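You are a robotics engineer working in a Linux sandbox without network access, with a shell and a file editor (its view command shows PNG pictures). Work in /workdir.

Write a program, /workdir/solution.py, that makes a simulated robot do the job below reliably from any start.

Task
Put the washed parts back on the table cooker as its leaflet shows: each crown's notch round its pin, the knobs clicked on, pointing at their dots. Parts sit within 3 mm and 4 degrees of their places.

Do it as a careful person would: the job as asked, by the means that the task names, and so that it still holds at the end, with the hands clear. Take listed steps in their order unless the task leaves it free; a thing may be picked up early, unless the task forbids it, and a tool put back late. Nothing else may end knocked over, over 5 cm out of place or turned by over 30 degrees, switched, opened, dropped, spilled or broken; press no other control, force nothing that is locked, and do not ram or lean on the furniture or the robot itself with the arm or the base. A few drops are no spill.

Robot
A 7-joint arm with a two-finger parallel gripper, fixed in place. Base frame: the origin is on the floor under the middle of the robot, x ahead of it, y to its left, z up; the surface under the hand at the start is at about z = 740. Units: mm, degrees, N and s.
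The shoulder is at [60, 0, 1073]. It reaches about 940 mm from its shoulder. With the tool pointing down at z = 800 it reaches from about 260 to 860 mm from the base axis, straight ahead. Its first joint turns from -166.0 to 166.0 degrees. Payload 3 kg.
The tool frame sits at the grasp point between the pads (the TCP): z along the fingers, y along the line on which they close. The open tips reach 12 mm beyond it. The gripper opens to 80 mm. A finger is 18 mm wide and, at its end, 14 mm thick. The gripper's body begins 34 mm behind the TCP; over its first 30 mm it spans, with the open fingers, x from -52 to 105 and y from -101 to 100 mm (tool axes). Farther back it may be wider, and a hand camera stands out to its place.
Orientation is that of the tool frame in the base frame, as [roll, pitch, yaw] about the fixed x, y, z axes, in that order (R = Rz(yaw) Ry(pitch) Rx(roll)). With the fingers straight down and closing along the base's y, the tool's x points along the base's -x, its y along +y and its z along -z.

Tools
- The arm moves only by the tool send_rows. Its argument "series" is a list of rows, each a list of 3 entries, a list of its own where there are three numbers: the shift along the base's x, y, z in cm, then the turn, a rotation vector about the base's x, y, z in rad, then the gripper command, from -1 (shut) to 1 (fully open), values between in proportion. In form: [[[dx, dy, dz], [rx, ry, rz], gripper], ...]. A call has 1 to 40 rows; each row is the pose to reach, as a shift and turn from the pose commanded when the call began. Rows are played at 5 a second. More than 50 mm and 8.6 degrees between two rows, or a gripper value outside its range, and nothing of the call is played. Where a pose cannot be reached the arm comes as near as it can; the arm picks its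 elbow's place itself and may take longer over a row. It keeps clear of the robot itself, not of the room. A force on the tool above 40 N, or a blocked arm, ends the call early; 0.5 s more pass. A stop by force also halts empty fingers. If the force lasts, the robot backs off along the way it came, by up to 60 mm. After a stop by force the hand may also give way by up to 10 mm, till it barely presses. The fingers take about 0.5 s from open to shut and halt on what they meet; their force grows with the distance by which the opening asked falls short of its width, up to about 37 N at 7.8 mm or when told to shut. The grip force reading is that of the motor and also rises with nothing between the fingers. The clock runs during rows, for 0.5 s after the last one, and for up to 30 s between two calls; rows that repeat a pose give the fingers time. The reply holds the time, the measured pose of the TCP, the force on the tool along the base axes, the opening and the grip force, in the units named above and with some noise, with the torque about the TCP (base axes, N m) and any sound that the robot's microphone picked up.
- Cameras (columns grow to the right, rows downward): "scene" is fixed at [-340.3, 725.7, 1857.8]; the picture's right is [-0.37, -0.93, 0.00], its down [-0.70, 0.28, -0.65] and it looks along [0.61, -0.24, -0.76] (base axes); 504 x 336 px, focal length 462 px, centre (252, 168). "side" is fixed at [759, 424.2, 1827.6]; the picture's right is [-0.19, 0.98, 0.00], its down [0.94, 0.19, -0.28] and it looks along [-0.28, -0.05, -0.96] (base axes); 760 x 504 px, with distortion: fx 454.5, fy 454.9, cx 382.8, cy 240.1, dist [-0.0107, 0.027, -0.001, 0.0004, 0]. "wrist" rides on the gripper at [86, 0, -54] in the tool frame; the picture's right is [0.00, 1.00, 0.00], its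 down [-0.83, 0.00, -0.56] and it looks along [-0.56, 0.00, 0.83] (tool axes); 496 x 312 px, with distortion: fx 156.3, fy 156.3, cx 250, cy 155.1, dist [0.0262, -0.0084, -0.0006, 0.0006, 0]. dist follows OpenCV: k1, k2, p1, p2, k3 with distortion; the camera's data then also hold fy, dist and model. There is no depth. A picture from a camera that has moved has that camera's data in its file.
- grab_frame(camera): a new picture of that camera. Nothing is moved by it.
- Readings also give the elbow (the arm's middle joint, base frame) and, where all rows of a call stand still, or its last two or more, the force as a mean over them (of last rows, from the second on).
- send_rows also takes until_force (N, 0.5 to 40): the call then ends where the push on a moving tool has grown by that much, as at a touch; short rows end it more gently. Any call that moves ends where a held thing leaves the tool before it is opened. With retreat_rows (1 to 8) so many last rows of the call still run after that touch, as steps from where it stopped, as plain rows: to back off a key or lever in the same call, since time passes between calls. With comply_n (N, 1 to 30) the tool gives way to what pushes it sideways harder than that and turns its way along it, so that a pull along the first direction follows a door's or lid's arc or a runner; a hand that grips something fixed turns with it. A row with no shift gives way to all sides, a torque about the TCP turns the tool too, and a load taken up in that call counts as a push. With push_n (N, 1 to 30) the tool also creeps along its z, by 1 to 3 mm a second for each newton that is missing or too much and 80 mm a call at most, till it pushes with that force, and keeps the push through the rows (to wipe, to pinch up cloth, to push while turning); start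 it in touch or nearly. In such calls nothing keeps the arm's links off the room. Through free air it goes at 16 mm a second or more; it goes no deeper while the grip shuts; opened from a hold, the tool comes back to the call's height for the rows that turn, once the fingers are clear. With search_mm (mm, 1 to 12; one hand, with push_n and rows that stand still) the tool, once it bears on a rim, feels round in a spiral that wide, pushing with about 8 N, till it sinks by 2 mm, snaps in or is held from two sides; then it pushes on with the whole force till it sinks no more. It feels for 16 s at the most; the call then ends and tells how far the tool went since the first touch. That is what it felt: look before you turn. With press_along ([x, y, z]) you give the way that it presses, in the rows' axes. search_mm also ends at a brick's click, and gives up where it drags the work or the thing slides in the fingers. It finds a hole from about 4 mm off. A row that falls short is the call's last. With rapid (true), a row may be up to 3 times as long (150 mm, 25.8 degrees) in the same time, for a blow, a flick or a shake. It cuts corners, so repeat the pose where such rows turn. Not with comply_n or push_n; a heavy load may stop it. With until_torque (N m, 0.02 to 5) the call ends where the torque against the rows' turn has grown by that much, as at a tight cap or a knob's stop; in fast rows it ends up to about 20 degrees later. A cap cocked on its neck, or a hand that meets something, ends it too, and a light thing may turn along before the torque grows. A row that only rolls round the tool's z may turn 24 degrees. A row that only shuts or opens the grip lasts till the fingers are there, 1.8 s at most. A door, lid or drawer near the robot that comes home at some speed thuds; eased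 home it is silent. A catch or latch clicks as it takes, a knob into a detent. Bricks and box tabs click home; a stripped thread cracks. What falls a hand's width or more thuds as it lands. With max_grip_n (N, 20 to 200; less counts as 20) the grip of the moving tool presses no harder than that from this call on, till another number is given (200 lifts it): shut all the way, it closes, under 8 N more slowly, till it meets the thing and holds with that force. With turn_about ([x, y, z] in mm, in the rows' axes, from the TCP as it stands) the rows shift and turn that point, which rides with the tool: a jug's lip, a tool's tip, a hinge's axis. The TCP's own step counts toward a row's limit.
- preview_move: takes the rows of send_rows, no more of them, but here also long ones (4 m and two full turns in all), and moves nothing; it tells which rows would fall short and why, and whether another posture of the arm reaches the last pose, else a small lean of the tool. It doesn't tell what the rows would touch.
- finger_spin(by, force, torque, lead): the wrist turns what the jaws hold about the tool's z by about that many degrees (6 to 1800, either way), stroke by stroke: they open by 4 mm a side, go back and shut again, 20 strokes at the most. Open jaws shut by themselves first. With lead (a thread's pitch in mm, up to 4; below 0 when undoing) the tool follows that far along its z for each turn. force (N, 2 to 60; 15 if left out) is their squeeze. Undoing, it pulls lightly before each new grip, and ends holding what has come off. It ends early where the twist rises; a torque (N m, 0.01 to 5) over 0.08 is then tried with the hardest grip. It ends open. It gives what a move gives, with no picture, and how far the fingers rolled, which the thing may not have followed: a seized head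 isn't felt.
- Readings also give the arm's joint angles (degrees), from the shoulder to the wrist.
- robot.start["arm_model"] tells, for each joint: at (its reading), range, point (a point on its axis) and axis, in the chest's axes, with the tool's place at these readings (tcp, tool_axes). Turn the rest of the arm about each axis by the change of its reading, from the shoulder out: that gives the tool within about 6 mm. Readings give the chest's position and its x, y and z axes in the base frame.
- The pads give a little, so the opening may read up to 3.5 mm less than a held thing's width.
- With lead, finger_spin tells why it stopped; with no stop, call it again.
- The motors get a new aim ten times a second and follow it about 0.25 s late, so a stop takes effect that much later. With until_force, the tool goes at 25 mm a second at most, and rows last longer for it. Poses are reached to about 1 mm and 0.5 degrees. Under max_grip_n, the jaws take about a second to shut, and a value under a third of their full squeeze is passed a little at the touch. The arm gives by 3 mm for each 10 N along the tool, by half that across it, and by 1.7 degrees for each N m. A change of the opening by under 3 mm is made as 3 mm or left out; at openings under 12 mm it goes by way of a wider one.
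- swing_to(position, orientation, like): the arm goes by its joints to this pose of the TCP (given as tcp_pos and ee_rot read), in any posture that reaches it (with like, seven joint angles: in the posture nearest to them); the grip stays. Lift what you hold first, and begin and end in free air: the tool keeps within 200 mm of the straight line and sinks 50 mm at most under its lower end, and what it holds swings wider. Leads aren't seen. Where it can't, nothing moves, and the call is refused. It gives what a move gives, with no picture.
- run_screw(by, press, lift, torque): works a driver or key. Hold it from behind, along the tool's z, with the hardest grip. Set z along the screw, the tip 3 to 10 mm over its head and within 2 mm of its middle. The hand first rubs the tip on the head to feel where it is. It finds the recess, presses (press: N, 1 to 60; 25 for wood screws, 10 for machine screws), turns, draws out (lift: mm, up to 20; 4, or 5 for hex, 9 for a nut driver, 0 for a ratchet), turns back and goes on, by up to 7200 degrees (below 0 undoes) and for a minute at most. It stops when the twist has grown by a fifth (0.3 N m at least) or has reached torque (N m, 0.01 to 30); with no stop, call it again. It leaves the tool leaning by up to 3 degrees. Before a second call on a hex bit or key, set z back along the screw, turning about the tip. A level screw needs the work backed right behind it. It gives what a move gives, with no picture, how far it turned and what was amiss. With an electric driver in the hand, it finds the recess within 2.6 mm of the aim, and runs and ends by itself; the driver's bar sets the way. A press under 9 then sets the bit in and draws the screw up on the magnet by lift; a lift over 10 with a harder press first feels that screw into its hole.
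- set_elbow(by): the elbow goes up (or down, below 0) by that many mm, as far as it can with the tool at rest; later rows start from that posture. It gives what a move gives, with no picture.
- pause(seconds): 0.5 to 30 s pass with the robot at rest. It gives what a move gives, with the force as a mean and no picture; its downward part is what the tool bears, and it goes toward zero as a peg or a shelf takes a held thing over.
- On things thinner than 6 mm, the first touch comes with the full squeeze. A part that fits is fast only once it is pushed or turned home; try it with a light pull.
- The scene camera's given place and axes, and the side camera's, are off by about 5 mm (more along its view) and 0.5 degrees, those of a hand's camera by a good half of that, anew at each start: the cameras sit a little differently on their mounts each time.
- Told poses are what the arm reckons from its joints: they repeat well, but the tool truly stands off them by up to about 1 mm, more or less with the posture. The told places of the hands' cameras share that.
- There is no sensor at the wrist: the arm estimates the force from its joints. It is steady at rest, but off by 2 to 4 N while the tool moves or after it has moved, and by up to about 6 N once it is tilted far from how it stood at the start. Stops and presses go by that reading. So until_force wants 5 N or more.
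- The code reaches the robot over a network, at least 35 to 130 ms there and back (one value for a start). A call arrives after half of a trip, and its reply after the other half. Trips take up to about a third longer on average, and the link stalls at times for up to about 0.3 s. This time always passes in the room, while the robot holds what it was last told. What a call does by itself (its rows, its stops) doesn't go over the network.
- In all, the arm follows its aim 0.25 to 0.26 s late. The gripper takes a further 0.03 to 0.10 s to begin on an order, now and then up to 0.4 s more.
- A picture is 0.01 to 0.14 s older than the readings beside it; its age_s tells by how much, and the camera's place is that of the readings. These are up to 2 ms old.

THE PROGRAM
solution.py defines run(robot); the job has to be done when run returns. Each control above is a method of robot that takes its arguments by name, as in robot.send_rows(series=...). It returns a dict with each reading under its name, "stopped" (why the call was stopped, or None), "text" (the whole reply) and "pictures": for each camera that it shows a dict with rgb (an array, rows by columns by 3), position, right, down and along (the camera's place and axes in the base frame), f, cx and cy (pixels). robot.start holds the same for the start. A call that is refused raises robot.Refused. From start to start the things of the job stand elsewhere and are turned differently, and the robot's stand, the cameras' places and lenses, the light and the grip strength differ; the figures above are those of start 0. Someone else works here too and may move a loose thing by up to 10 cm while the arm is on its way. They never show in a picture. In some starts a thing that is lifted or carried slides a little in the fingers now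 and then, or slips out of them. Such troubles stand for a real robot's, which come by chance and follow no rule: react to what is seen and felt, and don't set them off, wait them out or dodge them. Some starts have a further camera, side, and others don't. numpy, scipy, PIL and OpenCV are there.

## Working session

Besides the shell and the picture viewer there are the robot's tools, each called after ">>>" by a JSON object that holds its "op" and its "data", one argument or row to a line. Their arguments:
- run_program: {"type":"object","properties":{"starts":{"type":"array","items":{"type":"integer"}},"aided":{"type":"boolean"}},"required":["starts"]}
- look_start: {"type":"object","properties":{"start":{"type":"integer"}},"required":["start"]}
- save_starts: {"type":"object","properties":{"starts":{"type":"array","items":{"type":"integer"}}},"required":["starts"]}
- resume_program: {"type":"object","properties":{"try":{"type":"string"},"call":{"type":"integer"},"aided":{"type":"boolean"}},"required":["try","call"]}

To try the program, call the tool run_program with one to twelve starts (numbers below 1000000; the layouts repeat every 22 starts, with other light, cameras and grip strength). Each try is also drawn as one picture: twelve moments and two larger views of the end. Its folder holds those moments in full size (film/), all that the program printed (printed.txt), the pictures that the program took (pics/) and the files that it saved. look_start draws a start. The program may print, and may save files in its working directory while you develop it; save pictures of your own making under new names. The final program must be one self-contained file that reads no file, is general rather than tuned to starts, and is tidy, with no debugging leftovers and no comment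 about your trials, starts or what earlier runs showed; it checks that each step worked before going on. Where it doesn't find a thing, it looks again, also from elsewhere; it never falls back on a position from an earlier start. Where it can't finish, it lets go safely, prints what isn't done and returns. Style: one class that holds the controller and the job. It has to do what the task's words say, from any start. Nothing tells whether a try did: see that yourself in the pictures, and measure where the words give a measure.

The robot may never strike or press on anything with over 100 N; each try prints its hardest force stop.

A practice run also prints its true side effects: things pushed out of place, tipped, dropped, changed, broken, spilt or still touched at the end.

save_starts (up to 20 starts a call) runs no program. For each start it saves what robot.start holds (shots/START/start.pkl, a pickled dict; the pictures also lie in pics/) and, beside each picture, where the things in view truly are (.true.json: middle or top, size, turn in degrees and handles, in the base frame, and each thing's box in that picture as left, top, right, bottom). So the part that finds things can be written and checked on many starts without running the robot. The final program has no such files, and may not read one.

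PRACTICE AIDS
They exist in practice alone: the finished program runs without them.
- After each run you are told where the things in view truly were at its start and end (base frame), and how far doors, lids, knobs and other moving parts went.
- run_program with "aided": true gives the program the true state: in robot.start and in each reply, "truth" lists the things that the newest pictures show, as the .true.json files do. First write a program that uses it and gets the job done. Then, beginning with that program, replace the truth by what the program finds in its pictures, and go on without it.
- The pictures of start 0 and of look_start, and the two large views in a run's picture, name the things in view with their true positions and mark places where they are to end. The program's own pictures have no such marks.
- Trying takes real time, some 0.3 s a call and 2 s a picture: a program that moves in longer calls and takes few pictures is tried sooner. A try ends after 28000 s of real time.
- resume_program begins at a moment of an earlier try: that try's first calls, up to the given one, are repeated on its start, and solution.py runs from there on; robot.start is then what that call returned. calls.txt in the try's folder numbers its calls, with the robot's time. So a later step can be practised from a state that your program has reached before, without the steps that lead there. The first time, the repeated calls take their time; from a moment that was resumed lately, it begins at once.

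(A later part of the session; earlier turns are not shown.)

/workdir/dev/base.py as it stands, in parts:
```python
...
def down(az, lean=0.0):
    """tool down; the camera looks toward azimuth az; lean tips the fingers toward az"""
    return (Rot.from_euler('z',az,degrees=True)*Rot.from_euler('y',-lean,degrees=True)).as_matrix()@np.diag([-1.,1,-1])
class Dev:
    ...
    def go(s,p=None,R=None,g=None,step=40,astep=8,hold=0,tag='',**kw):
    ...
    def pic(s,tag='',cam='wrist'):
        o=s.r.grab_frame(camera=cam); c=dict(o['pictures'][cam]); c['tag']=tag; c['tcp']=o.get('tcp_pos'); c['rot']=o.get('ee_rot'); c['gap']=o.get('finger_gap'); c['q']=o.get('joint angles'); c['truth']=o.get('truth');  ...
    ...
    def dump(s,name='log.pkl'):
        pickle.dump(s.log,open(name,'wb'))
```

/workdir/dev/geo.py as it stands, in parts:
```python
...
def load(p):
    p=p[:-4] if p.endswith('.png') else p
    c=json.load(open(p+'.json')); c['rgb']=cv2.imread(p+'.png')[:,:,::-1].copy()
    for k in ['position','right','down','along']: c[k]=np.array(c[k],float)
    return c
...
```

View /workdir/runs/007_start21/ov.png

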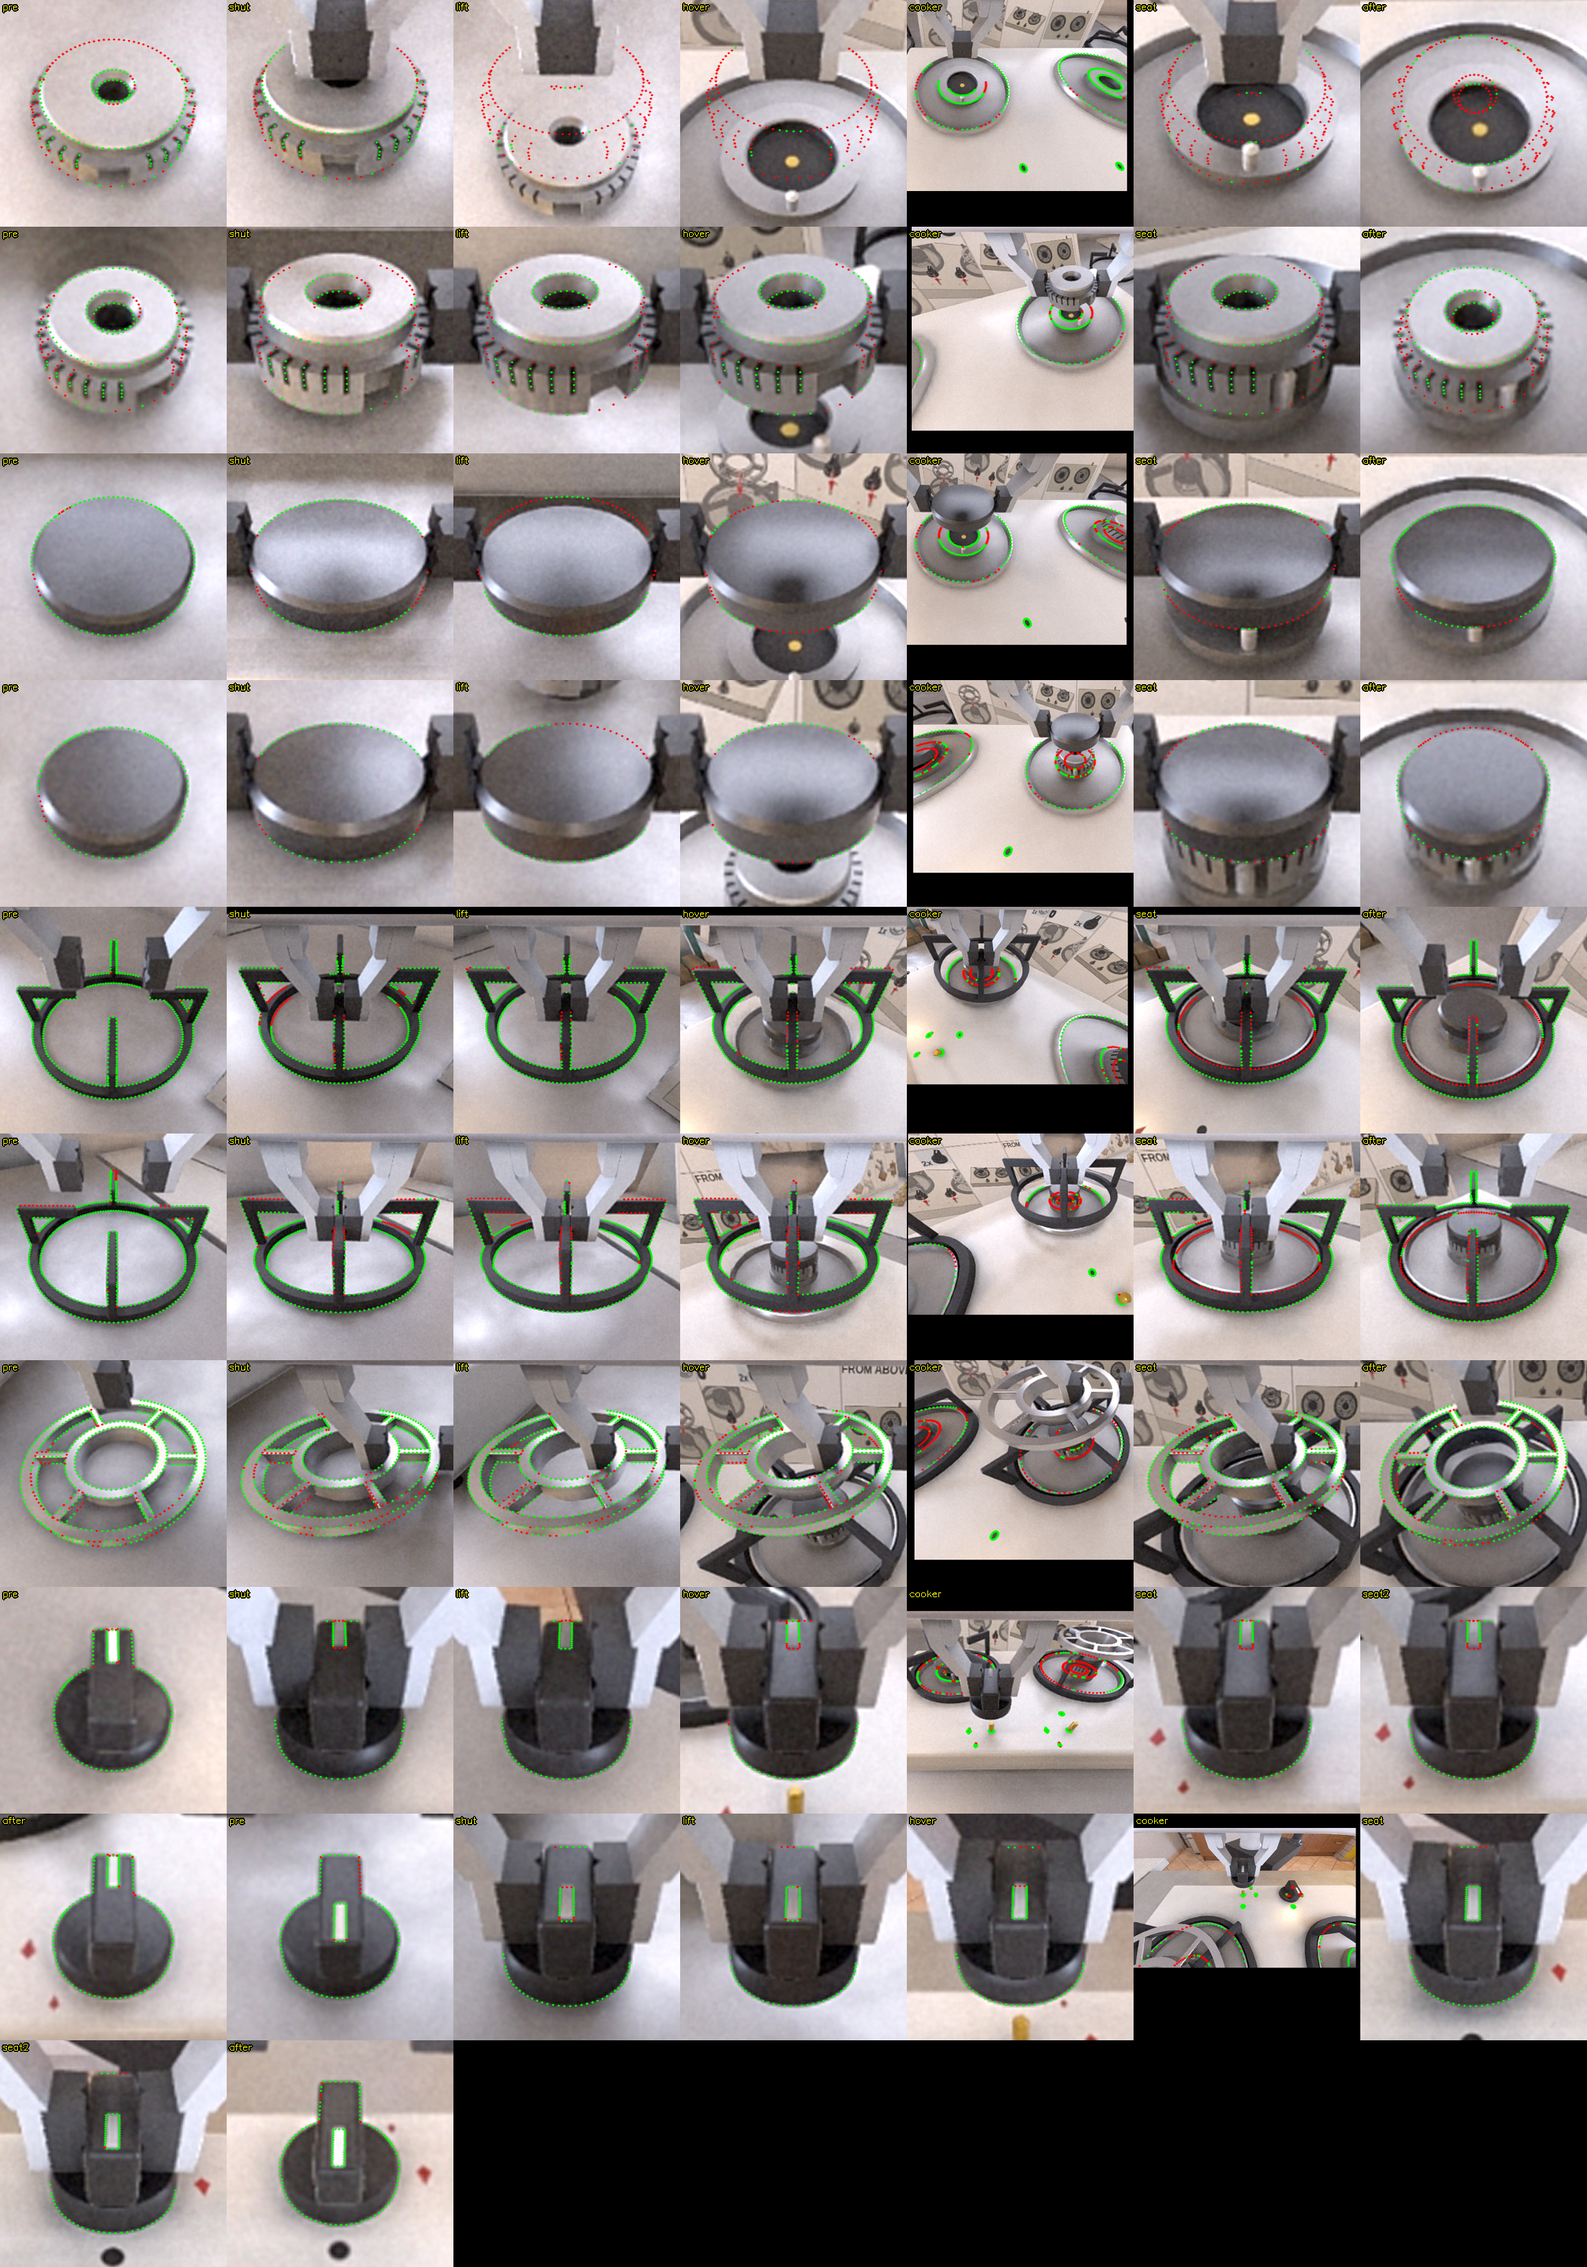

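View /workdir/v/scene0.png

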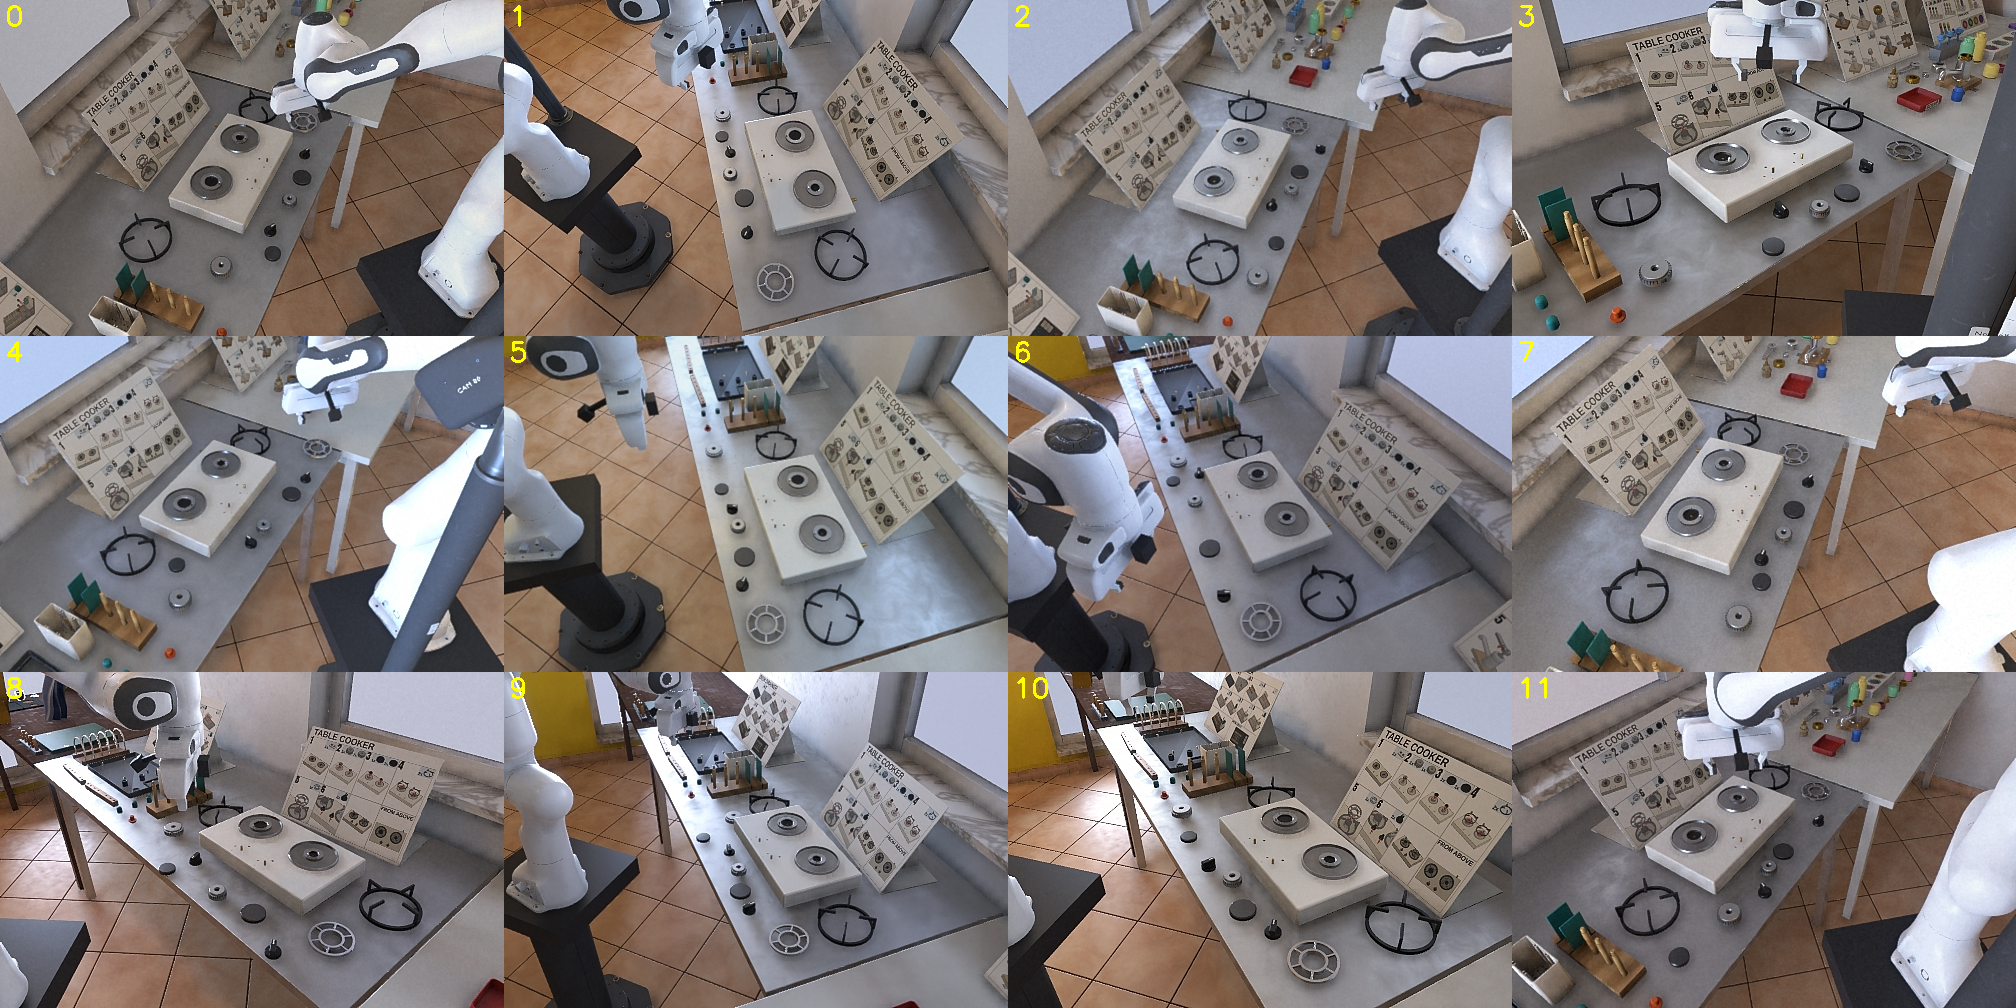

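```bash
cd /workdir; cat runs/007_start21/printed.txt | cut -c1-220 | head -90
```

```text
== large crown
   fit pre [-0.18 -0.2   0.    0.    0.    0.4 ] score 0.55 236
near t=4 err [ 0.95  0.44 -8.26  0.2   0.1  -0.  ] z 780.5 F [-0.1, 2.6, 0.5] gap 75.7 0.1 stopped in row 1: the force on the tool passed its limit at 40 N (the readings are from after the stop); the commanded pose is no
down t=6 err [  0.01   0.52 -19.76   0.2    0.1   -0.  ] z 780.0 F [-2.6, 1.2, -0.3] gap 75.7 0.1 stopped in row 2: the force on the tool changed by as much as was asked; the commanded pose now lies on the row's line, as
shut F [-0.55, 0.6, -0.91] gap 0.0 19.3 None
   fit shut [-0.29  0.13  0.   -0.    0.    0.35] score 0.55 150
lift t=9 err [-0.63  0.05  0.2  -0.   -0.    0.  ] z 809.2 F [-0.22, -1.03, -0.78] gap 0.0 19.2  []
   fit lift [ 0.07  0.86 -1.93  0.45 -0.34  0.9 ] score 0.08 159
hover t=12 err [ 0.53  0.16  0.31  0.22 -0.06  0.11] z 867.2 F [0.2, -0.7, 1.5] gap 0.0 19.1  []
   fit hover [ 0.24 -1.1   1.16 -1.59  1.45 -1.72] score 0.08 150
   fit cooker [ 0.27 -0.16  0.   -0.   -0.    0.01] score 0.81 312
low t=13 err [-0.27  0.23 -0.09 -0.08  0.24  0.11] z 855.6 F [-0.4, -1.1, 1.7] gap 0.0 19.8  []
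low2 t=14 err [-0.21 -0.41  0.11 -0.08 -0.26 -0.29] z 855.4 F [-2.2, -0.4, 2.2] gap 0.0 19.2  []
seat t=16 err [ 0.01 -0.48 -0.09 -0.08 -0.16 -0.29] z 837.6 F [-0.3, 2.2, 2.5] gap 0.0 19.4  []
['time_s: 15.5'] ['stops so far: 1, the hardest at 40 N']
   fit seat [-1.84  0.48  1.44  4.69  1.95  0.12] score 0.10 153
   vs place [-1.8   0.58 -4.65  4.88  2.14  0.38] by tool [ 0.03  0.12 -6.1   0.2   0.18  0.27]
   fit after [-1.39  0.87  6.94  6.39  0.87 -0.2 ] score 0.18 243
   vs place [-2.93  0.84  2.38 11.26  3.04  0.09]
== small crown
   fit pre [ 0.11  0.57  0.    0.   -0.    0.46] score 0.55 202
near t=22 err [ 0.03  0.26 -0.1   0.    0.3  -0.34] z 772.3 F [0.9, 1.7, 1.2] gap 60.1 0.1  []
down t=24 err [ 0.18 -0.73 -0.4  -0.1  -0.    0.16] z 760.6 F [0.4, 1.0, 0.8] gap 60.1 0.0  []
shut F [0.48, 1.03, 0.71] gap 44.1 27.3 None
   fit shut [ 0.23 -0.1   0.    0.    0.   -0.32] score 0.52 153
lift t=27 err [-0.5   0.35 -0.4   0.    0.   -0.  ] z 790.8 F [0.86, 0.06, -0.8] gap 44.1 27.3  []
   fit lift [ 0.13 -1.2   0.83 -0.39 -0.95 -0.77] score 0.60 151
hover t=30 err [ 0.02 -0.36  0.6   0.24 -0.06 -0.11] z 847.9 F [-0.6, 1.3, 0.5] gap 44.1 27.2  []
   fit hover [ 0.08 -1.59  0.94 -0.68 -0.95 -0.97] score 0.57 152
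   fit cooker [-0.06  0.06 -0.   -0.   -0.   -0.1 ] score 0.75 132
low t=31 err [-0.    0.16 -0.55 -0.27 -0.26 -0.12] z 837.0 F [0.7, 1.4, 0.9] gap 44.1 26.9  []
low2 t=32 err [ 0.12  0.09  0.95  0.24 -0.07  0.39] z 835.5 F [-0.8, 0.9, 0.3] gap 44.1 26.9  []
seat t=34 err [-0.29  0.09 -4.75  0.14 -0.06 -0.11] z 823.2 F [-0.2, -0.8, 0.5] gap 44.1 26.6 stopped in row 6: the force on the tool changed by as much as was asked; the commanded pose now lies on the row's line, as far
['time_s: 34.1'] ['stops so far: 1, the hardest at 40 N', "stopped in row 6: the force on the tool changed by as much as was asked; the commanded pose now lies on the row's line, as far along as the tool got"]
   fit seat [-0.06 -0.43  0.59  0.46 -0.2  -0.15] score 0.59 153
   vs place [ 0.04  0.17 -0.89  0.36 -0.27 -0.01] by tool [ 0.1   0.59 -1.47 -0.09 -0.08  0.14]
   fit after [ 0.75  0.76 -0.85  0.84 -1.2  -0.37] score 0.55 202
   vs place [ 0.79  0.93 -1.73  1.21 -1.47 -0.38]
== large cap
   fit pre [ 0.16 -0.13  0.   -0.   -0.   -0.  ] score 0.83 108
near t=41 err [-0.92  0.46  0.09 -0.   -0.3  -0.1 ] z 765.6 F [0.0, 0.0, 0.4] gap 76.0 0.2  []
down t=42 err [ 0.42  0.53  0.49 -0.    0.3  -0.  ] z 753.2 F [1.1, -1.0, 1.5] gap 76.0 0.1  []
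shut F [0.56, -0.88, 1.67] gap 59.3 26.8 None
   fit shut [-0.25 -0.12 -0.   -0.    0.   -0.  ] score 0.76 81
lift t=46 err [-0.21 -1.06 -0.4  -0.    0.1  -0.  ] z 783.8 F [0.08, -0.06, -1.53] gap 59.3 26.7  []
   fit lift [-0.05 -0.16  2.09  3.77  0.08 -0.  ] score 0.53 82
hover t=50 err [ 0.39  0.57  0.2   0.08 -0.06 -0.06] z 861.3 F [0.5, 0.3, 0.3] gap 59.3 26.9  []
   fit hover [ 0.1  -0.15  0.33 -0.28 -0.65 -0.  ] score 0.45 81
   fit cooker [ 0.09 -0.59 -0.   -0.    0.   -0.13] score 0.64 287
low t=51 err [-0.38 -0.21 -0.08  0.08  0.04 -0.06] z 849.5 F [-1.0, 1.4, 0.0] gap 59.3 26.8  []
low2 t=52 err [ 0.33 -0.35  0.42  0.08  0.04 -0.06] z 849.0 F [0.3, 1.1, 0.1] gap 59.3 26.6  []
seat t=54 err [-0.3   0.29 -0.78 -0.13 -0.16  0.44] z 832.2 F [1.1, 1.2, 2.0] gap 59.3 26.8  []
['time_s: 53.6'] ['stops so far: 1, the hardest at 40 N']
   fit seat [-0.25 -0.62  0.3  -3.02 -0.51 -0.  ] score 0.46 82
   vs place [-0.63 -0.21 -4.98 -2.88 -0.27 -0.39] by tool [-0.38  0.41 -5.29  0.14  0.23 -0.39]
   fit after [ 0.18 -0.1  -4.39 -7.68 -0.33  0.  ] score 0.82 105
   vs place [ -0.43  -0.53  -9.36 -10.56  -0.58  -0.4 ]
== small cap
   fit pre [-0.28 -0.71 -0.   -0.   -0.    0.  ] score 0.87 85
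near t=61 err [-0.04  0.61 -0.28  0.2   0.3  -0.4 ] z 766.0 F [1.6, 2.0, -0.2] gap 62.0 0.1  []
down t=62 err [-0.54 -0.45  0.42 -0.2  -0.1   0.1 ] z 753.3 F [0.6, -1.0, 2.3] gap 62.0 0.0  []
shut F [0.45, -1.05, 2.66] gap 44.9 26.8 None
   fit shut [ 0.6  -0.02  0.    0.   -0.   -0.  ] score 0.83 56
lift t=65 err [ 0.07  0.07 -0.4  -0.   -0.   -0.  ] z 783.4 F [1.37, -0.59, -0.6] gap 44.9 26.9  []
   fit lift [-0.15  0.28 -0.14 -0.01 -0.14  0.  ] score 0.66 56
hover t=70 err [ 0.07 -0.48 -0.38  0.09 -0.01  0.06] z 861.5 F [0.6, 0.6, 1.8] gap 44.9 27.1  []
   fit hover [-0.15  0.24 -0.06  0.1  -0.14  0.  ] score 0.74 56
   fit cooker [-0.17  0.25  0.    0.    0.   -0.23] score 0.47 295
low t=71 err [-0.36  0.6   0.71  0.09 -0.01 -0.04] z 848.4 F [-1.0, -1.0, 1.9] gap 44.9 27.2  []
low2 t=72 err [ 0.56 -0.04 -0.39  0.09 -0.01 -0.04] z 849.5 F [-1.4, 0.6, 0.3] gap 44.9 26.7  []
seat t=74 err [-0.44 -0.02 -3.39 -0.11 -0.01 -0.04] z 834.5 F [-1.0, 0.6, 3.5] gap 44.9 27.0 stopped in row 7: the force on the tool changed by as much as was asked; the commanded pose now lies on the row's line, as far 
['time_s: 74.3'] ['stops so far: 1, the hardest at 40 N', "stopped in row 7: the force on the tool changed by as much as was asked; the commanded pose now lies on the row's line, as far along as the tool got"]
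   fit seat [ 0.18 -0.37  0.4  -0.38  0.38 -0.  ] score 0.54 56
   vs place [ 0.35 -0.03 -2.14 -0.35  0.6   0.04] by tool [ 0.17  0.34 -2.54  0.04  0.21  0.04]
   fit after [-0.31  0.29  0.34  0.12 -0.74 -0.  ] score 0.48 83
   vs place [ 0.04  0.26 -1.8  -0.22 -0.15  0.04]
== left pan support
   fit pre [ 0.06 -0.29  0.   -0.    0.   -0.36] score 0.89 398
near t=82 err [ 0.46 -0.85 -0.35  0.1  -0.1  -0.06] z 798.6 F [0.7, -1.8, 0.4] gap 29.6 0.2  []
down t=83 err [ 0.24  0.47  0.35 -0.5  -0.1  -0.06] z 785.9 F [-1.1, 1.8, 0.7] gap 29.6 0.0  []
shut F [-0.1, 1.15, -0.03] gap 5.9 27.0 None
   fit shut [-0.65 -0.44  0.   -0.    0.    0.06] score 0.74 325
lift t=86 err [-0.4   0.01  1.2   0.    0.2   0.  ] z 815.3 F [0.08, 0.39, -2.14] gap 5.9 26.7  []
   fit lift [ 0.14 -0.25  0.77  0.07  0.21  0.03] score 0.86 327
hover t=90 err [ 0.32 -0.48  0.17  0.15 -0.04 -0.09] z 872.4 F [0.0, 0.3, -0.9] gap 5.9 27.4  []
   fit hover [ 0.13 -0.38  0.85  0.    0.14 -0.14] score 0.80 329
   fit cooker [-0.25 -0.08 -0.    0.    0.   -0.04] score 0.54 244
low t=91 err [-0.65 -0.15 -0.58  0.05 -0.25  0.15] z 860.4 F [0.5, 0.3, -2.0] gap 5.9 26.5  []
low2 t=92 err [ 0.25  0.45 -0.77  0.05 -0.15  0.05] z 860.6 F [-0.6, 1.5, -1.3] gap 5.9 26.8  []
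seat t=94 err [-0.02 -0.21 -6.88 -0.05  0.05  0.05] z 848.7 F [1.3, 0.1, -1.6] gap 5.9 27.3 stopped in row 7: the force on the tool changed by as much as was asked; the commanded pose now lies on the row's line, as far a
```

```bash
cd /workdir; sed -n '/left knob/,$p' runs/007_start21/printed.txt | cut -c1-260; cat > dev/lay.py <<'E'
import json,glob,numpy as np
def truth(n):
    th={}
    for f in glob.glob(f'/workdir/shots/{n}/pics/*.true.json'):
        for t in json.load(open(f))['things']: th[(t['name'],tuple(t['centre']))]=t
    return list(th.values())
if __name__=='__main__':
  for n in range(22):
    T=truth(n);c=[t for t in T if t['name']=='table cooker'][0];a=np.radians(c['yaw']);R=np.array([[np.cos(a),np.sin(a)],[-np.sin(a),np.cos(a)]])
    s='%2d base(%4d,%4d) '%(n,*(R@(np.array([60,0])-c['centre'][:2])-[0,14]))
    for t in sorted(T,key=lambda t:t['name']):
        if t is c: continue
        p=R@(np.array(t['centre'][:2])-c['centre'][:2])-[0,14]
        s+=' %s(%4d,%4d)'%(''.join(w[0] for w in t['name'].split()[:1])+t['name'].split()[-1][:2],*p)
    print(s)
E
python3 dev/lay.py; python3 -c "
import pickle;s=pickle.load(open('shots/0/start.pkl','rb'));print(s['arm_model']);print(s.keys())"
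```

```text
== left knob
   fit pre [ 0.89  0.04 -0.   -0.   -0.    1.34] score 0.86 146
near t=144 err [ 0.71  0.25 -0.69 -0.    0.3   0.24] z 778.9 F [0.5, 0.2, 1.2] gap 33.9 0.2  []
down t=145 err [-0.65 -0.05  0.41 -0.2  -0.1  -0.26] z 765.8 F [-0.1, 0.4, 1.1] gap 33.9 0.0  []
shut F [0.45, 0.14, 1.36] gap 12.1 27.4 None
   fit shut [ 0.31  0.08  0.    0.   -0.    1.2 ] score 0.83 84
lift t=148 err [-0.28  0.14 -0.1   0.   -0.    0.  ] z 795.5 F [0.38, 0.33, -0.71] gap 12.1 27.1  []
   fit lift [ 0.12  0.03  0.17  0.59 -0.83 -1.27] score 0.90 83
hover t=156 err [-0.18  0.34  0.07 -0.11 -0.08 -0.2 ] z 866.5 F [-0.7, 0.2, 0.3] gap 12.1 27.1  []
   fit hover [-0.06  0.12  0.24  0.75  0.12  0.06] score 0.72 83
   fit cooker [ 0.36  0.21  0.   -0.    0.    0.03] score 0.42 381
low t=157 err [ 0.27  0.02 -0.21  0.29  0.32  0.3 ] z 849.7 F [0.2, -0.3, 0.5] gap 12.1 27.2  []
low2 t=157 err [ 0.4  -0.12 -0.21 -0.01 -0.08  0.2 ] z 849.7 F [-0.3, -1.0, -0.3] gap 12.1 26.9  []
seat t=160 err [-0.45 -0.24 -6.51 -0.11 -0.08 -0.2 ] z 829.0 F [-0.7, -0.4, 1.7] gap 12.1 27.2 stopped in row 9: the force on the tool changed by as much as was asked; the commanded pose now lies on the row's line, as far along as the tool got []
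['time_s: 159.9'] ['stops so far: 1, the hardest at 40 N', "stopped in row 9: the force on the tool changed by as much as was asked; the commanded pose now lies on the row's line, as far along as the tool got"]
   fit seat [-0.07  0.12  0.06  1.04 -0.1  -0.73] score 0.80 84
   vs place [ 0.02  0.71  0.34  1.09  0.08 -0.5 ] by tool [0.08 0.59 0.28 0.06 0.17 0.23]
press t=162 err [  0.07   0.07 -10.78  -0.01  -0.08  -0.2 ] z 827.3 F [-0.9, -3.6, 2.6] gap 12.1 26.7 stopped in row 5: the force on the tool changed by as much as was asked; the commanded pose now lies on the row's line, as far along as the tool got [('heard'
['heard: snap', 'stops so far: 1, the hardest at 40 N', "stopped in row 5: the force on the tool changed by as much as was asked; the commanded pose now lies on the row's line, as far along as the tool got"] ['stopped', 'text', 'time_s', 'tcp_pos', 'ee_rot', '
   fit seat2 [-0.22  0.1   0.03  0.4   0.48 -0.26] score 0.77 84
   vs place [-0.16  0.1  -1.08  0.39  0.61 -0.12] by tool [ 0.06  0.   -1.11 -0.01  0.13  0.14]
   fit after [ 0.39  0.06 -0.23 -1.38 -0.7  -0.93] score 0.87 145
   vs place [ 0.22  0.16 -1.32 -0.99 -0.08 -1.04]
== right knob
   fit pre [-0.07 -0.25 -0.    0.    0.    0.34] score 0.87 146
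near t=168 err [-0.81 -0.03  0.32  0.1   0.    0.34] z 773.9 F [-0.1, -0.2, 1.4] gap 33.9 0.0  []
down t=170 err [-0.07 -0.4  -0.98 -0.2   0.2  -0.16] z 763.2 F [-1.0, 0.8, 0.1] gap 33.9 0.0  []
shut F [-1.04, 0.88, 0.22] gap 12.1 27.2 None
   fit shut [-0.06 -0.19  0.   -0.   -0.    0.21] score 0.82 79
lift t=173 err [ 0.1   0.43  0.3  -0.   -0.    0.  ] z 792.9 F [-1.5, -0.31, 0.23] gap 12.1 27.3  []
   fit lift [ 0.01  0.23  0.52  0.13 -0.06 -0.12] score 0.86 78
hover t=179 err [-0.12  0.11  0.03 -0.17 -0.33  0.05] z 864.2 F [0.9, 1.4, 0.9] gap 12.1 26.8  []
   fit hover [-0.15 -0.38 -0.6   1.25  0.28 -0.23] score 0.89 79
   fit cooker [ 0.14  0.19  0.   -0.    0.   -0.02] score 0.59 195
low t=180 err [-0.16  0.28 -0.38  0.13  0.07  0.15] z 847.6 F [-0.3, 0.0, 0.7] gap 12.1 26.7  []
low2 t=181 err [-0.16  0.42  0.12  0.13  0.07 -0.45] z 847.1 F [-0.7, 0.1, -0.1] gap 12.1 26.6  []
seat t=183 err [  0.45   0.06 -10.08   0.13   0.07   0.05] z 830.3 F [-1.7, -1.5, 0.7] gap 12.1 27.1 stopped in row 8: the force on the tool changed by as much as was asked; the commanded pose now lies on the row's line, as far along as the tool got []
['time_s: 182.9'] ['stops so far: 1, the hardest at 40 N', "stopped in row 8: the force on the tool changed by as much as was asked; the commanded pose now lies on the row's line, as far along as the tool got"]
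   fit seat [-0.08  0.21  0.33  0.29  0.03 -0.29] score 0.88 77
   vs place [-0.01  0.56  4.44  0.28  0.27 -0.33] by tool [ 0.07  0.35  4.11 -0.01  0.24 -0.04]
press t=185 err [  0.04   0.58 -10.4    0.13   0.07   0.15] z 824.7 F [0.7, -1.9, -1.4] gap 12.1 27.5 stopped in row 6: the force on the tool changed by as much as was asked; the commanded pose now lies on the row's line, as far along as the tool got [('heard'
['heard: snap', 'stops so far: 1, the hardest at 40 N', "stopped in row 6: the force on the tool changed by as much as was asked; the commanded pose now lies on the row's line, as far along as the tool got"] ['stopped', 'text', 'time_s', 'tcp_pos', 'ee_rot', '
   fit seat2 [-0.13  0.42  0.98 -0.64  0.07 -0.53] score 0.89 77
   vs place [ 0.02  0.41 -0.22 -0.65  0.29 -0.68] by tool [ 0.15 -0.   -1.19 -0.01  0.22 -0.15]
   fit after [ 0.25 -0.54 -1.61  1.12 -0.52 -0.43] score 0.90 146
   vs place [ 0.25 -0.14 -1.82  0.47 -0.24 -1.11]
 0 base( -52,-692)  cri( 313,-141) ckn(-149,-209) ckn( 171,-199) lca(  74,-224) lcr(-316,-134) psu(-318,  99) psu( 313,  28) sca(-216,-243) scr( -33,-222)
 1 base(-152,-742)  cri( 318,-175) ckn(-126,-211) ckn( 165,-219) lca(  50,-202) lcr(-290,-205) psu(-321,   5) psu( 287,  22) sca(-200,-226) scr( -38,-227)
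{'at': [31.12, -6.33, 0.14, 133.46, -0.08, 52.98, 31.23], 'range': [[-164.0, 164.0], [-99.0, 99.0], [-164.0, 164.0], [6.0, 174.0], [-164.0, 164.0], [-33.0, 179.0], [-209.0, 119.0]], 'point': [[60.0, 0.0, 0.0], [60.0, 0.0, 0.0], [30.2, -18.0, 314.1], [100.3, 24.6, 323.2], [404.6, 209.2, 157.1], [404.6, 209.2, 157.1], [479.6, 254.7, 49.9]], 'axis': [[0.0, 0.0, 1.0], [-0.5169, 0.8561, 0.0], [-0.0943, -0.057, 0.9939], [-0.519, 0.8548, -0.0003], [0.6815, 0.4136, -0.6037], [-0.5197, 0.8544, -0.0014], [-0.001, -0.0022, -1.0]], 'slides': [False, False, False, False, False, False, False], 'tcp': [479.5, 254.5, -50.1], 'tool_axes': [[-1.0, -0.0013, 0.001], [-0.0013, 1.0, -0.0022], [-0.001, -0.0022, -1.0]]}
dict_keys(['stopped', 'text', 'time_s', 'tcp_pos', 'ee_rot', 'force', 'ft_torque', 'finger_gap', 'grip_force', 'joint angles', 'elbow', 'chest position', 'chest axes', 'pictures', 'arm_model'])Traceback (most recent call last):
  File "/workdir/dev/lay.py", line 9, in <module>
    T=truth(n);c=[t for t in T if t['name']=='table cooker'][0];a=np.radians(c['yaw']);R=np.array([[np.cos(a),np.sin(a)],[-np.sin(a),np.cos(a)]])
                 ~~~~~~~~~~~~~~~~~~~~~~~~~~~~~~~~~~~~~~~~~~~^^^
IndexError: list index out of range
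```

```bash
cd /workdir; ls shots/2 shots/2/pics shots/3/pics; for f in shots/2/pics/*.true.json; do python3 -c "
import json,sys;print([t['name'] for t in json.load(open('$f'))['things']])"; done
```

```text
shots/2:
pics
start.pkl

shots/2/pics:
000_scene.json
000_scene.png
000_scene.true.json
000_side.json
000_side.png
000_side.true.json
000_wrist.json
000_wrist.png
000_wrist.true.json

shots/3/pics:
000_scene.json
000_scene.png
000_scene.true.json
000_side.json
000_side.png
000_side.true.json
000_wrist.json
000_wrist.png
000_wrist.true.json
['large burner crown', 'large burner cap', 'pan support', 'small burner crown', 'small burner cap', 'pan support', 'coffee pot ring', 'cooker knob', 'cooker knob']
['large burner crown', 'large burner cap', 'pan support', 'small burner crown', 'small burner cap', 'pan support', 'coffee pot ring', 'cooker knob', 'cooker knob']
['large burner crown', 'large burner cap', 'pan support', 'small burner crown', 'small burner cap', 'pan support', 'coffee pot ring', 'cooker knob', 'cooker knob']
```

```bash
cd /workdir; sed -i "s/T=truth(n);c=\[t for t in T if t\['name'\]=='table cooker'\]\[0\];/T=truth(n);c=[t for t in T if t['name']=='table cooker']\n    if not c: print(n,'none');continue\n    c=c[0];/" dev/lay.py; python3 dev/lay.py
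```

```text
 0 base( -52,-692)  cri( 313,-141) ckn(-149,-209) ckn( 171,-199) lca(  74,-224) lcr(-316,-134) psu(-318,  99) psu( 313,  28) sca(-216,-243) scr( -33,-222)
 1 base(-152,-742)  cri( 318,-175) ckn(-126,-211) ckn( 165,-219) lca(  50,-202) lcr(-290,-205) psu(-321,   5) psu( 287,  22) sca(-200,-226) scr( -38,-227)
2 none
 3 base( -53,-642)  cri( 334,-204) ckn( -77,-180) ckn( 201,-188) lca(  86,-227) lcr(-380,-170) psu(-323,  60) psu( 342,  34) sca(-161,-251) scr( -12,-236)
 4 base( -53,-642)  cri( 384,-209) ckn( -91,-214) ckn( 227,-237) lca( 142,-228) lcr(-345,-150) psu(-290,  63) psu( 304,  12) sca(-256, -74) scr( -26,-220)
5 none
6 none
7 none
 8 base( -52,-742)  cri( 287,-144) ckn(-156,-190) ckn( 226,-260) lca( 109,-212) lcr(-326,-151) psu(-307,  16) psu( 313,  40) sca(-177,-269) scr(   2,-236)
9 none
10 none
11 base( -53,-642)  cri( 332,-148) ckn(-116,-239) ckn( 201,-226) lca(  34,-202) lcr(-226,-209) psu(-316, -33) psu( 321,  29) sca(-372,-180) scr( -48,-207)
12 base( -52,-692)  cri( 337,-173) ckn(-239,-147) ckn( 245,-158) lca( 109,-197) lcr(-367,-103) psu(-309,  45) psu( 304, -19) sca(-214,-219) scr(   2,-204)
13 none
14 base(  -2,-692)  cri( 301,-145) ckn( -56,-207) ckn( 194,-204) lca(  84,-231) lcr(-331,-250) psu(-311,  89) psu( 306,  43) sca(-167,-216) scr(   8,-197)
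15 none
16 base(  -2,-742)  cri( 316,-167) ckn(-176,-190) ckn( 187,-195) lca(  84,-214) lcr(-297,-173) psu(-323,   2) psu( 318,  56) sca(-189,-268) scr( -80,-206)
17 base( -52,-692)  cri( 350,-197) ckn( -39,-224) ckn( 275, -59) lca( 188,-224) lcr(-336,-115) psu(-327,  74) psu( 321,  68) sca(-226,-213) scr(  41,-200)
18 none
19 base( -45,-725)  cri( 302,-197) ckn( -33,-190) ckn( 152,-231) lca(  56,-222) lcr(-362,-156) psu(-293,   8) psu( 311,  52) sca(-209,-212) scr(-122,-185)
20 base(  -2,-642)  cri( 298,  -8) ckn(-136,-249) ckn( 306,-168) lca( 188,-211) lcr(-296,-137) psu(-318,   0) psu( 316, 167) sca(-214,-242) scr(  10,-211)
21 base(  -2,-542)  cri( 293,-125) ckn(-121,-211) ckn( 207,-233) ddi(-470,  10) dst(-475,-213) gpe(-470,-123) gpe(-470, -78) gpe(-470, -33) lca(  79,-240) lcr(-261, -98) psu(-309, 180) psu( 325, 161) pbl(-470, -33) sca(-262,-240) scr(  -9,-207)
```

```bash
cd /workdir; python3 -c "
import pickle,numpy as np
np.set_printoptions(suppress=True,precision=2)
for n in range(22):
    s=pickle.load(open(f'shots/{n}/start.pkl','rb'))
    print(n,s['tcp_pos'],s['ee_rot'],[(k,np.round(c['position']),round(c['f']),round(np.linalg.norm(np.array(c['position'])-[60,0,1073]))) for k,c in s['pictures'].items() if k!='wrist'])
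"; cat dev/base.py
```

```text
0 [479.5, 254.6, 1022.9] [-179.9, -0.1, -179.9] [('scene', array([-340.,  726., 1858.]), 462, 1141), ('side', array([ 759.,  424., 1828.]), 454, 1113)]
1 [412.0, 316.5, 1102.7] [-180.0, 0.0, 180.0] [('scene', array([ 867., -148., 1665.]), 333, 1012), ('side', array([ 595.,  505., 1835.]), 453, 1059)]
2 [377.1, 118.6, 1059.4] [-180.0, 0.0, 180.0] [('scene', array([-433.,  843., 1816.]), 462, 1226), ('side', array([ 126.,  489., 1862.]), 460, 931)]
3 [353.7, 369.7, 1072.0] [-180.0, 0.0, 180.0] [('scene', array([-416.,  305., 1401.]), 462, 653), ('side', array([ 148.,  172., 1862.]), 493, 812)]
4 [474.2, 101.5, 1038.3] [-179.9, -0.1, 179.8] [('scene', array([-471.,  547., 1765.]), 462, 1029), ('side', array([ 486.,  395., 1862.]), 454, 980)]
5 [379.7, -35.9, 1091.0] [-180.0, 0.0, -180.0] [('scene', array([ 463., -705., 1630.]), 355, 985), ('side', array([ 450.,  -99., 1836.]), 502, 862)]
6 [485.0, -15.8, 1038.8] [-180.0, 0.0, -180.0] [('scene', array([ 833., -286., 1586.]), 373, 971), ('side', array([ 323.,  221., 1885.]), 537, 882)]
7 [456.4, -133.1, 1078.9] [-180.0, 0.1, -180.0] [('scene', array([ -71.,  480., 1618.]), 406, 738), ('side', array([ 525.,    7., 1875.]), 497, 927)]
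8 [407.8, 314.3, 1025.6] [180.0, 0.0, -180.0] [('scene', array([ 594., -473., 1419.]), 421, 793), ('side', array([ 434.,  255., 1894.]), 563, 938)]
9 [184.2, 497.4, 1033.4] [180.0, 0.0, -180.0] [('scene', array([ 936., -682., 1619.]), 462, 1237), ('side', array([ 183.,  236., 1798.]), 565, 772)]
10 [194.2, 458.9, 1086.8] [-180.0, 0.0, -179.9] [('scene', array([ 775., -452., 1406.]), 432, 909), ('side', array([ 478.,   22., 1831.]), 464, 866)]
11 [378.9, 374.9, 1078.9] [180.0, 0.0, 179.9] [('scene', array([-289.,  452., 1514.]), 380, 721), ('side', array([ -10.,  244., 2144.]), 666, 1100)]
12 [340.8, 345.1, 1065.9] [179.9, -0.1, 180.0] [('scene', array([ 676., -153., 1665.]), 317, 868), ('side', array([ 228.,  216., 2161.]), 688, 1122)]
13 [93.6, 386.7, 1116.3] [-180.0, 0.0, -179.9] [('scene', array([ 590., -462., 1411.]), 380, 781), ('side', array([ 220.,  -16., 1802.]), 450, 746)]
14 [377.2, 363.2, 1097.9] [180.0, 0.0, -180.0] [('scene', array([-251.,  618., 1559.]), 392, 846), ('side', array([ 526.,  534., 1877.]), 569, 1072)]
15 [105.8, 370.0, 1048.3] [179.9, 0.1, -180.0] [('scene', array([ 596., -461., 1400.]), 411, 779), ('side', array([ 242.,  227., 1830.]), 475, 811)]
16 [461.5, 282.8, 1046.9] [-180.0, 0.0, -180.0] [('scene', array([-174.,  678., 1629.]), 452, 908), ('side', array([ 427.,  259., 1912.]), 519, 952)]
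17 [467.8, 128.7, 1046.2] [180.0, 0.0, 180.0] [('scene', array([ 883., -266., 1557.]), 354, 991), ('side', array([ 218.,  383., 1864.]), 494, 893)]
18 [335.9, 350.1, 1109.1] [180.0, 0.0, 180.0] [('scene', array([ 790., -326., 1690.]), 362, 1011), ('side', array([ 286., -203., 2150.]), 688, 1119)]
19 [444.0, -24.4, 1062.8] [-180.0, 0.0, -179.9] [('scene', array([ 171.,  625., 1434.]), 406, 731), ('side', array([ 431.,  -92., 1864.]), 484, 878)]
20 [465.2, 241.7, 1023.6] [-180.0, 0.0, 180.0] [('scene', array([-165.,  713., 1669.]), 388, 956), ('side', array([  93.,  178., 2237.]), 688, 1178)]
21 [167.8, 400.2, 1025.2] [-179.9, 0.0, -180.0] [('scene', array([ 388., -428., 1648.]), 431, 788), ('side', array([ 739.,  304., 2245.]), 542, 1388)]
import numpy as np, cv2, json, pickle
from scipy.spatial.transform import Rotation as Rot
def down(az, lean=0.0):
    """tool down; the camera looks toward azimuth az; lean tips the fingers toward az"""
    return (Rot.from_euler('z',az,degrees=True)*Rot.from_euler('y',-lean,degrees=True)).as_matrix()@np.diag([-1.,1,-1])
class Dev:
    def __init__(s,robot):
        s.r=robot; s.last=robot.start; s.p=np.array(robot.start['tcp_pos'],float)
        s.R=Rot.from_euler('xyz',robot.start['ee_rot'],degrees=True).as_matrix(); s.g=1.0; s.log=[]
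    def sync(s):
        s.p=np.array(s.last['tcp_pos'],float); s.R=Rot.from_euler('xyz',s.last['ee_rot'],degrees=True).as_matrix()
    def go(s,p=None,R=None,g=None,step=40,astep=8,hold=0,tag='',**kw):
        p=s.p if p is None else np.array(p,float); R=s.R if R is None else R; g=s.g if g is None else g
        d=p-s.p; rv=Rot.from_matrix(R@s.R.T).as_rotvec()
        n=int(max(1,np.ceil(np.linalg.norm(d)/step),np.ceil(np.degrees(np.linalg.norm(rv))/astep)))
        rows=[[list(map(float,d*k/n/10)),list(map(float,rv*k/n)),float(g)] for k in list(range(1,n+1))+[n]*hold]
        o=s.last=s.r.send_rows(series=rows,**kw); s.p,s.R,s.g=p,R,g
        if np.linalg.norm(np.array(o['tcp_pos'])-p)>6 and not kw: print('short',p,o['tcp_pos']); s.sync()
        if tag: print(tag,'t=%.1f'%o['time_s'],'err',np.round(np.array(o['tcp_pos'])-p,1),'pos',o['tcp_pos'],o['ee_rot'],'F',o['force'],'T',o['ft_torque'],'gap',o['finger_gap'],o['grip_force'],'stop',o['stopped'])
        if o['stopped']: print(o['text']); s.sync()
        return o
    def pic(s,tag='',cam='wrist'):
        o=s.r.grab_frame(camera=cam); c=dict(o['pictures'][cam]); c['tag']=tag; c['tcp']=o.get('tcp_pos'); c['rot']=o.get('ee_rot'); c['gap']=o.get('finger_gap'); c['q']=o.get('joint angles'); c['truth']=o.get('truth'); s.log.append(c); return c
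    def cam_to(s,c,R,**kw):
        return s.go(np.array(c,float)-R@np.array([86,0,-54.]),R,**kw)
    def dump(s,name='log.pkl'):
        pickle.dump(s.log,open(name,'wb'))
```

```bash
cd /workdir; cat dev/base.py - > solution.py <<'E'
def run(robot):
    d=Dev(robot);c=robot.start['pictures']['scene'];a,r,dn=(np.array(c[k],float) for k in('along','right','down'))
    p=np.array(c['position'])+480*a+40*dn;print(p,a,r,dn)
    try:
        R0=Rot.from_matrix(np.array([r,np.cross(dn,r),dn]).T).as_matrix()
        print(R0)
        d.go(p,down(90));
        for k,ang in enumerate((0,-45,-90,-135)):
            R=R0@Rot.from_euler('z',ang,degrees=True).as_matrix()
            d.go(p,R,g=1,hold=2,tag=str(ang));x=d.pic(str(ang),'scene');x.update(tcp=d.last['tcp_pos'],rot=d.last['ee_rot'],gap=d.last['finger_gap'])
            if ang==-90:
                d.go(p,R,g=-.25,hold=3);x=d.pic('30','scene');x.update(tcp=d.last['tcp_pos'],rot=d.last['ee_rot'],gap=d.last['finger_gap'])
    finally: d.dump()
E
python3 -c "
import pickle,numpy as np
c=pickle.load(open('shots/3/start.pkl','rb'))['pictures']['scene'];print({k:v for k,v in c.items() if k!='rgb'}); print(np.array(c['position'])+480*np.array(c['along']))"
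```

```text
{'position': array([-415.7,  305.3, 1400.6]), 'right': array([ 0.0955, -0.9954,  0.    ]), 'down': array([-0.5544, -0.0532, -0.8306]), 'along': array([ 0.8268,  0.0793, -0.5569]), 'f': 461.6, 'cx': 252.0, 'cy': 168.0, 'age_s': 0.081}
[ -18.836  343.364 1133.288]
```

>>> {"op": "run_program", "data": {
  "starts": [3]
}}

```text
start 3: the program ran to its end; ended at 15 s after 11 calls; force stops 0; side effects: none; picture: runs/008_start3/film.png
truly, at the start (base frame, mm): large burner crown middle [162.0, 565.0, 752.0], turned -43.0 degrees; large burner cap middle [452.0, 195.0, 745.0], turned 119.0 degrees; pan support middle [366.0, 688.0, 762.0], turned 161.0 degrees; small burner crown middle [376.0, 259.0, 752.0], turned 37.0 degrees; small burner cap middle [260.0, 353.0, 745.0], turned -19.0 degrees; pan support middle [819.0, 199.0, 762.0], turned -71.0 degrees; coffee pot ring middle [644.0, 36.0, 746.0], turned -41.0 degrees; cooker knob middle [369.0, 344.0, 752.0], turned 127.0 degrees; cooker knob middle [561.0, 141.0, 752.0], turned 136.0 degrees; table cooker middle [542.0, 407.0, 780.0], turned -45.0 degrees
truly, at the end (base frame, mm): large burner crown middle [162.0, 565.0, 752.0], turned -43.0 degrees; large burner cap middle [452.0, 195.0, 745.0], turned 119.0 degrees; pan support middle [366.0, 688.0, 762.0], turned 161.0 degrees; small burner crown middle [376.0, 259.0, 752.0], turned 37.0 degrees; small burner cap middle [260.0, 353.0, 745.0], turned -19.0 degrees; pan support middle [819.0, 199.0, 762.0], turned -71.0 degrees; coffee pot ring middle [644.0, 36.0, 746.0], turned -41.0 degrees; cooker knob middle [369.0, 344.0, 752.0], turned 127.0 degrees; cooker knob middle [561.0, 141.0, 752.0],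 turned 136.0 degrees; drain stopper middle [65.0, 602.0, 752.0], turned 135.0 degrees
[ -41.012  341.236 1100.064] [ 0.8268  0.0793 -0.5569] [ 0.0955 -0.9954  0.    ] [-0.5544 -0.0532 -0.8306]
[[ 9.55055919e-02 -8.26767928e-01 -5.54376655e-01]
 [-9.95428893e-01 -7.93212147e-02 -5.31926969e-02]
 [ 4.18613808e-06  5.56922740e-01 -8.30564303e-01]]
0 t=5.2 err [-0.4  0.3 -0.1] pos [-41.4, 341.5, 1100.0] [146.2, 0.1, -84.3] F [3.2, -1.7, -0.9] T [0.41, 0.43, 0.05] gap 79.9 0.1 stop None
-45 t=7.7 err [-0.4  0.2 -0.1] pos [-41.4, 341.4, 1100.0] [154.7, 23.3, -44.8] F [1.4, 0.8, -1.0] T [0.04, 0.2, 0.22] gap 79.9 0.0 stop None
-90 t=10.1 err [0.  0.2 0.1] pos [-41.0, 341.4, 1100.2] [-179.8, 33.8, 5.4] F [-0.4, 1.0, -0.5] T [-0.15, 0.07, -0.05] gap 79.9 0.1 stop None
-135 t=14.5 err [ 0.   0.2 -0.5] pos [-41.0, 341.4, 1099.6] [-154.7, 23.2, 55.8] F [0.7, -1.2, 0.8] T [0.16, 0.14, -0.06] gap 79.9 0.1 stop None
```

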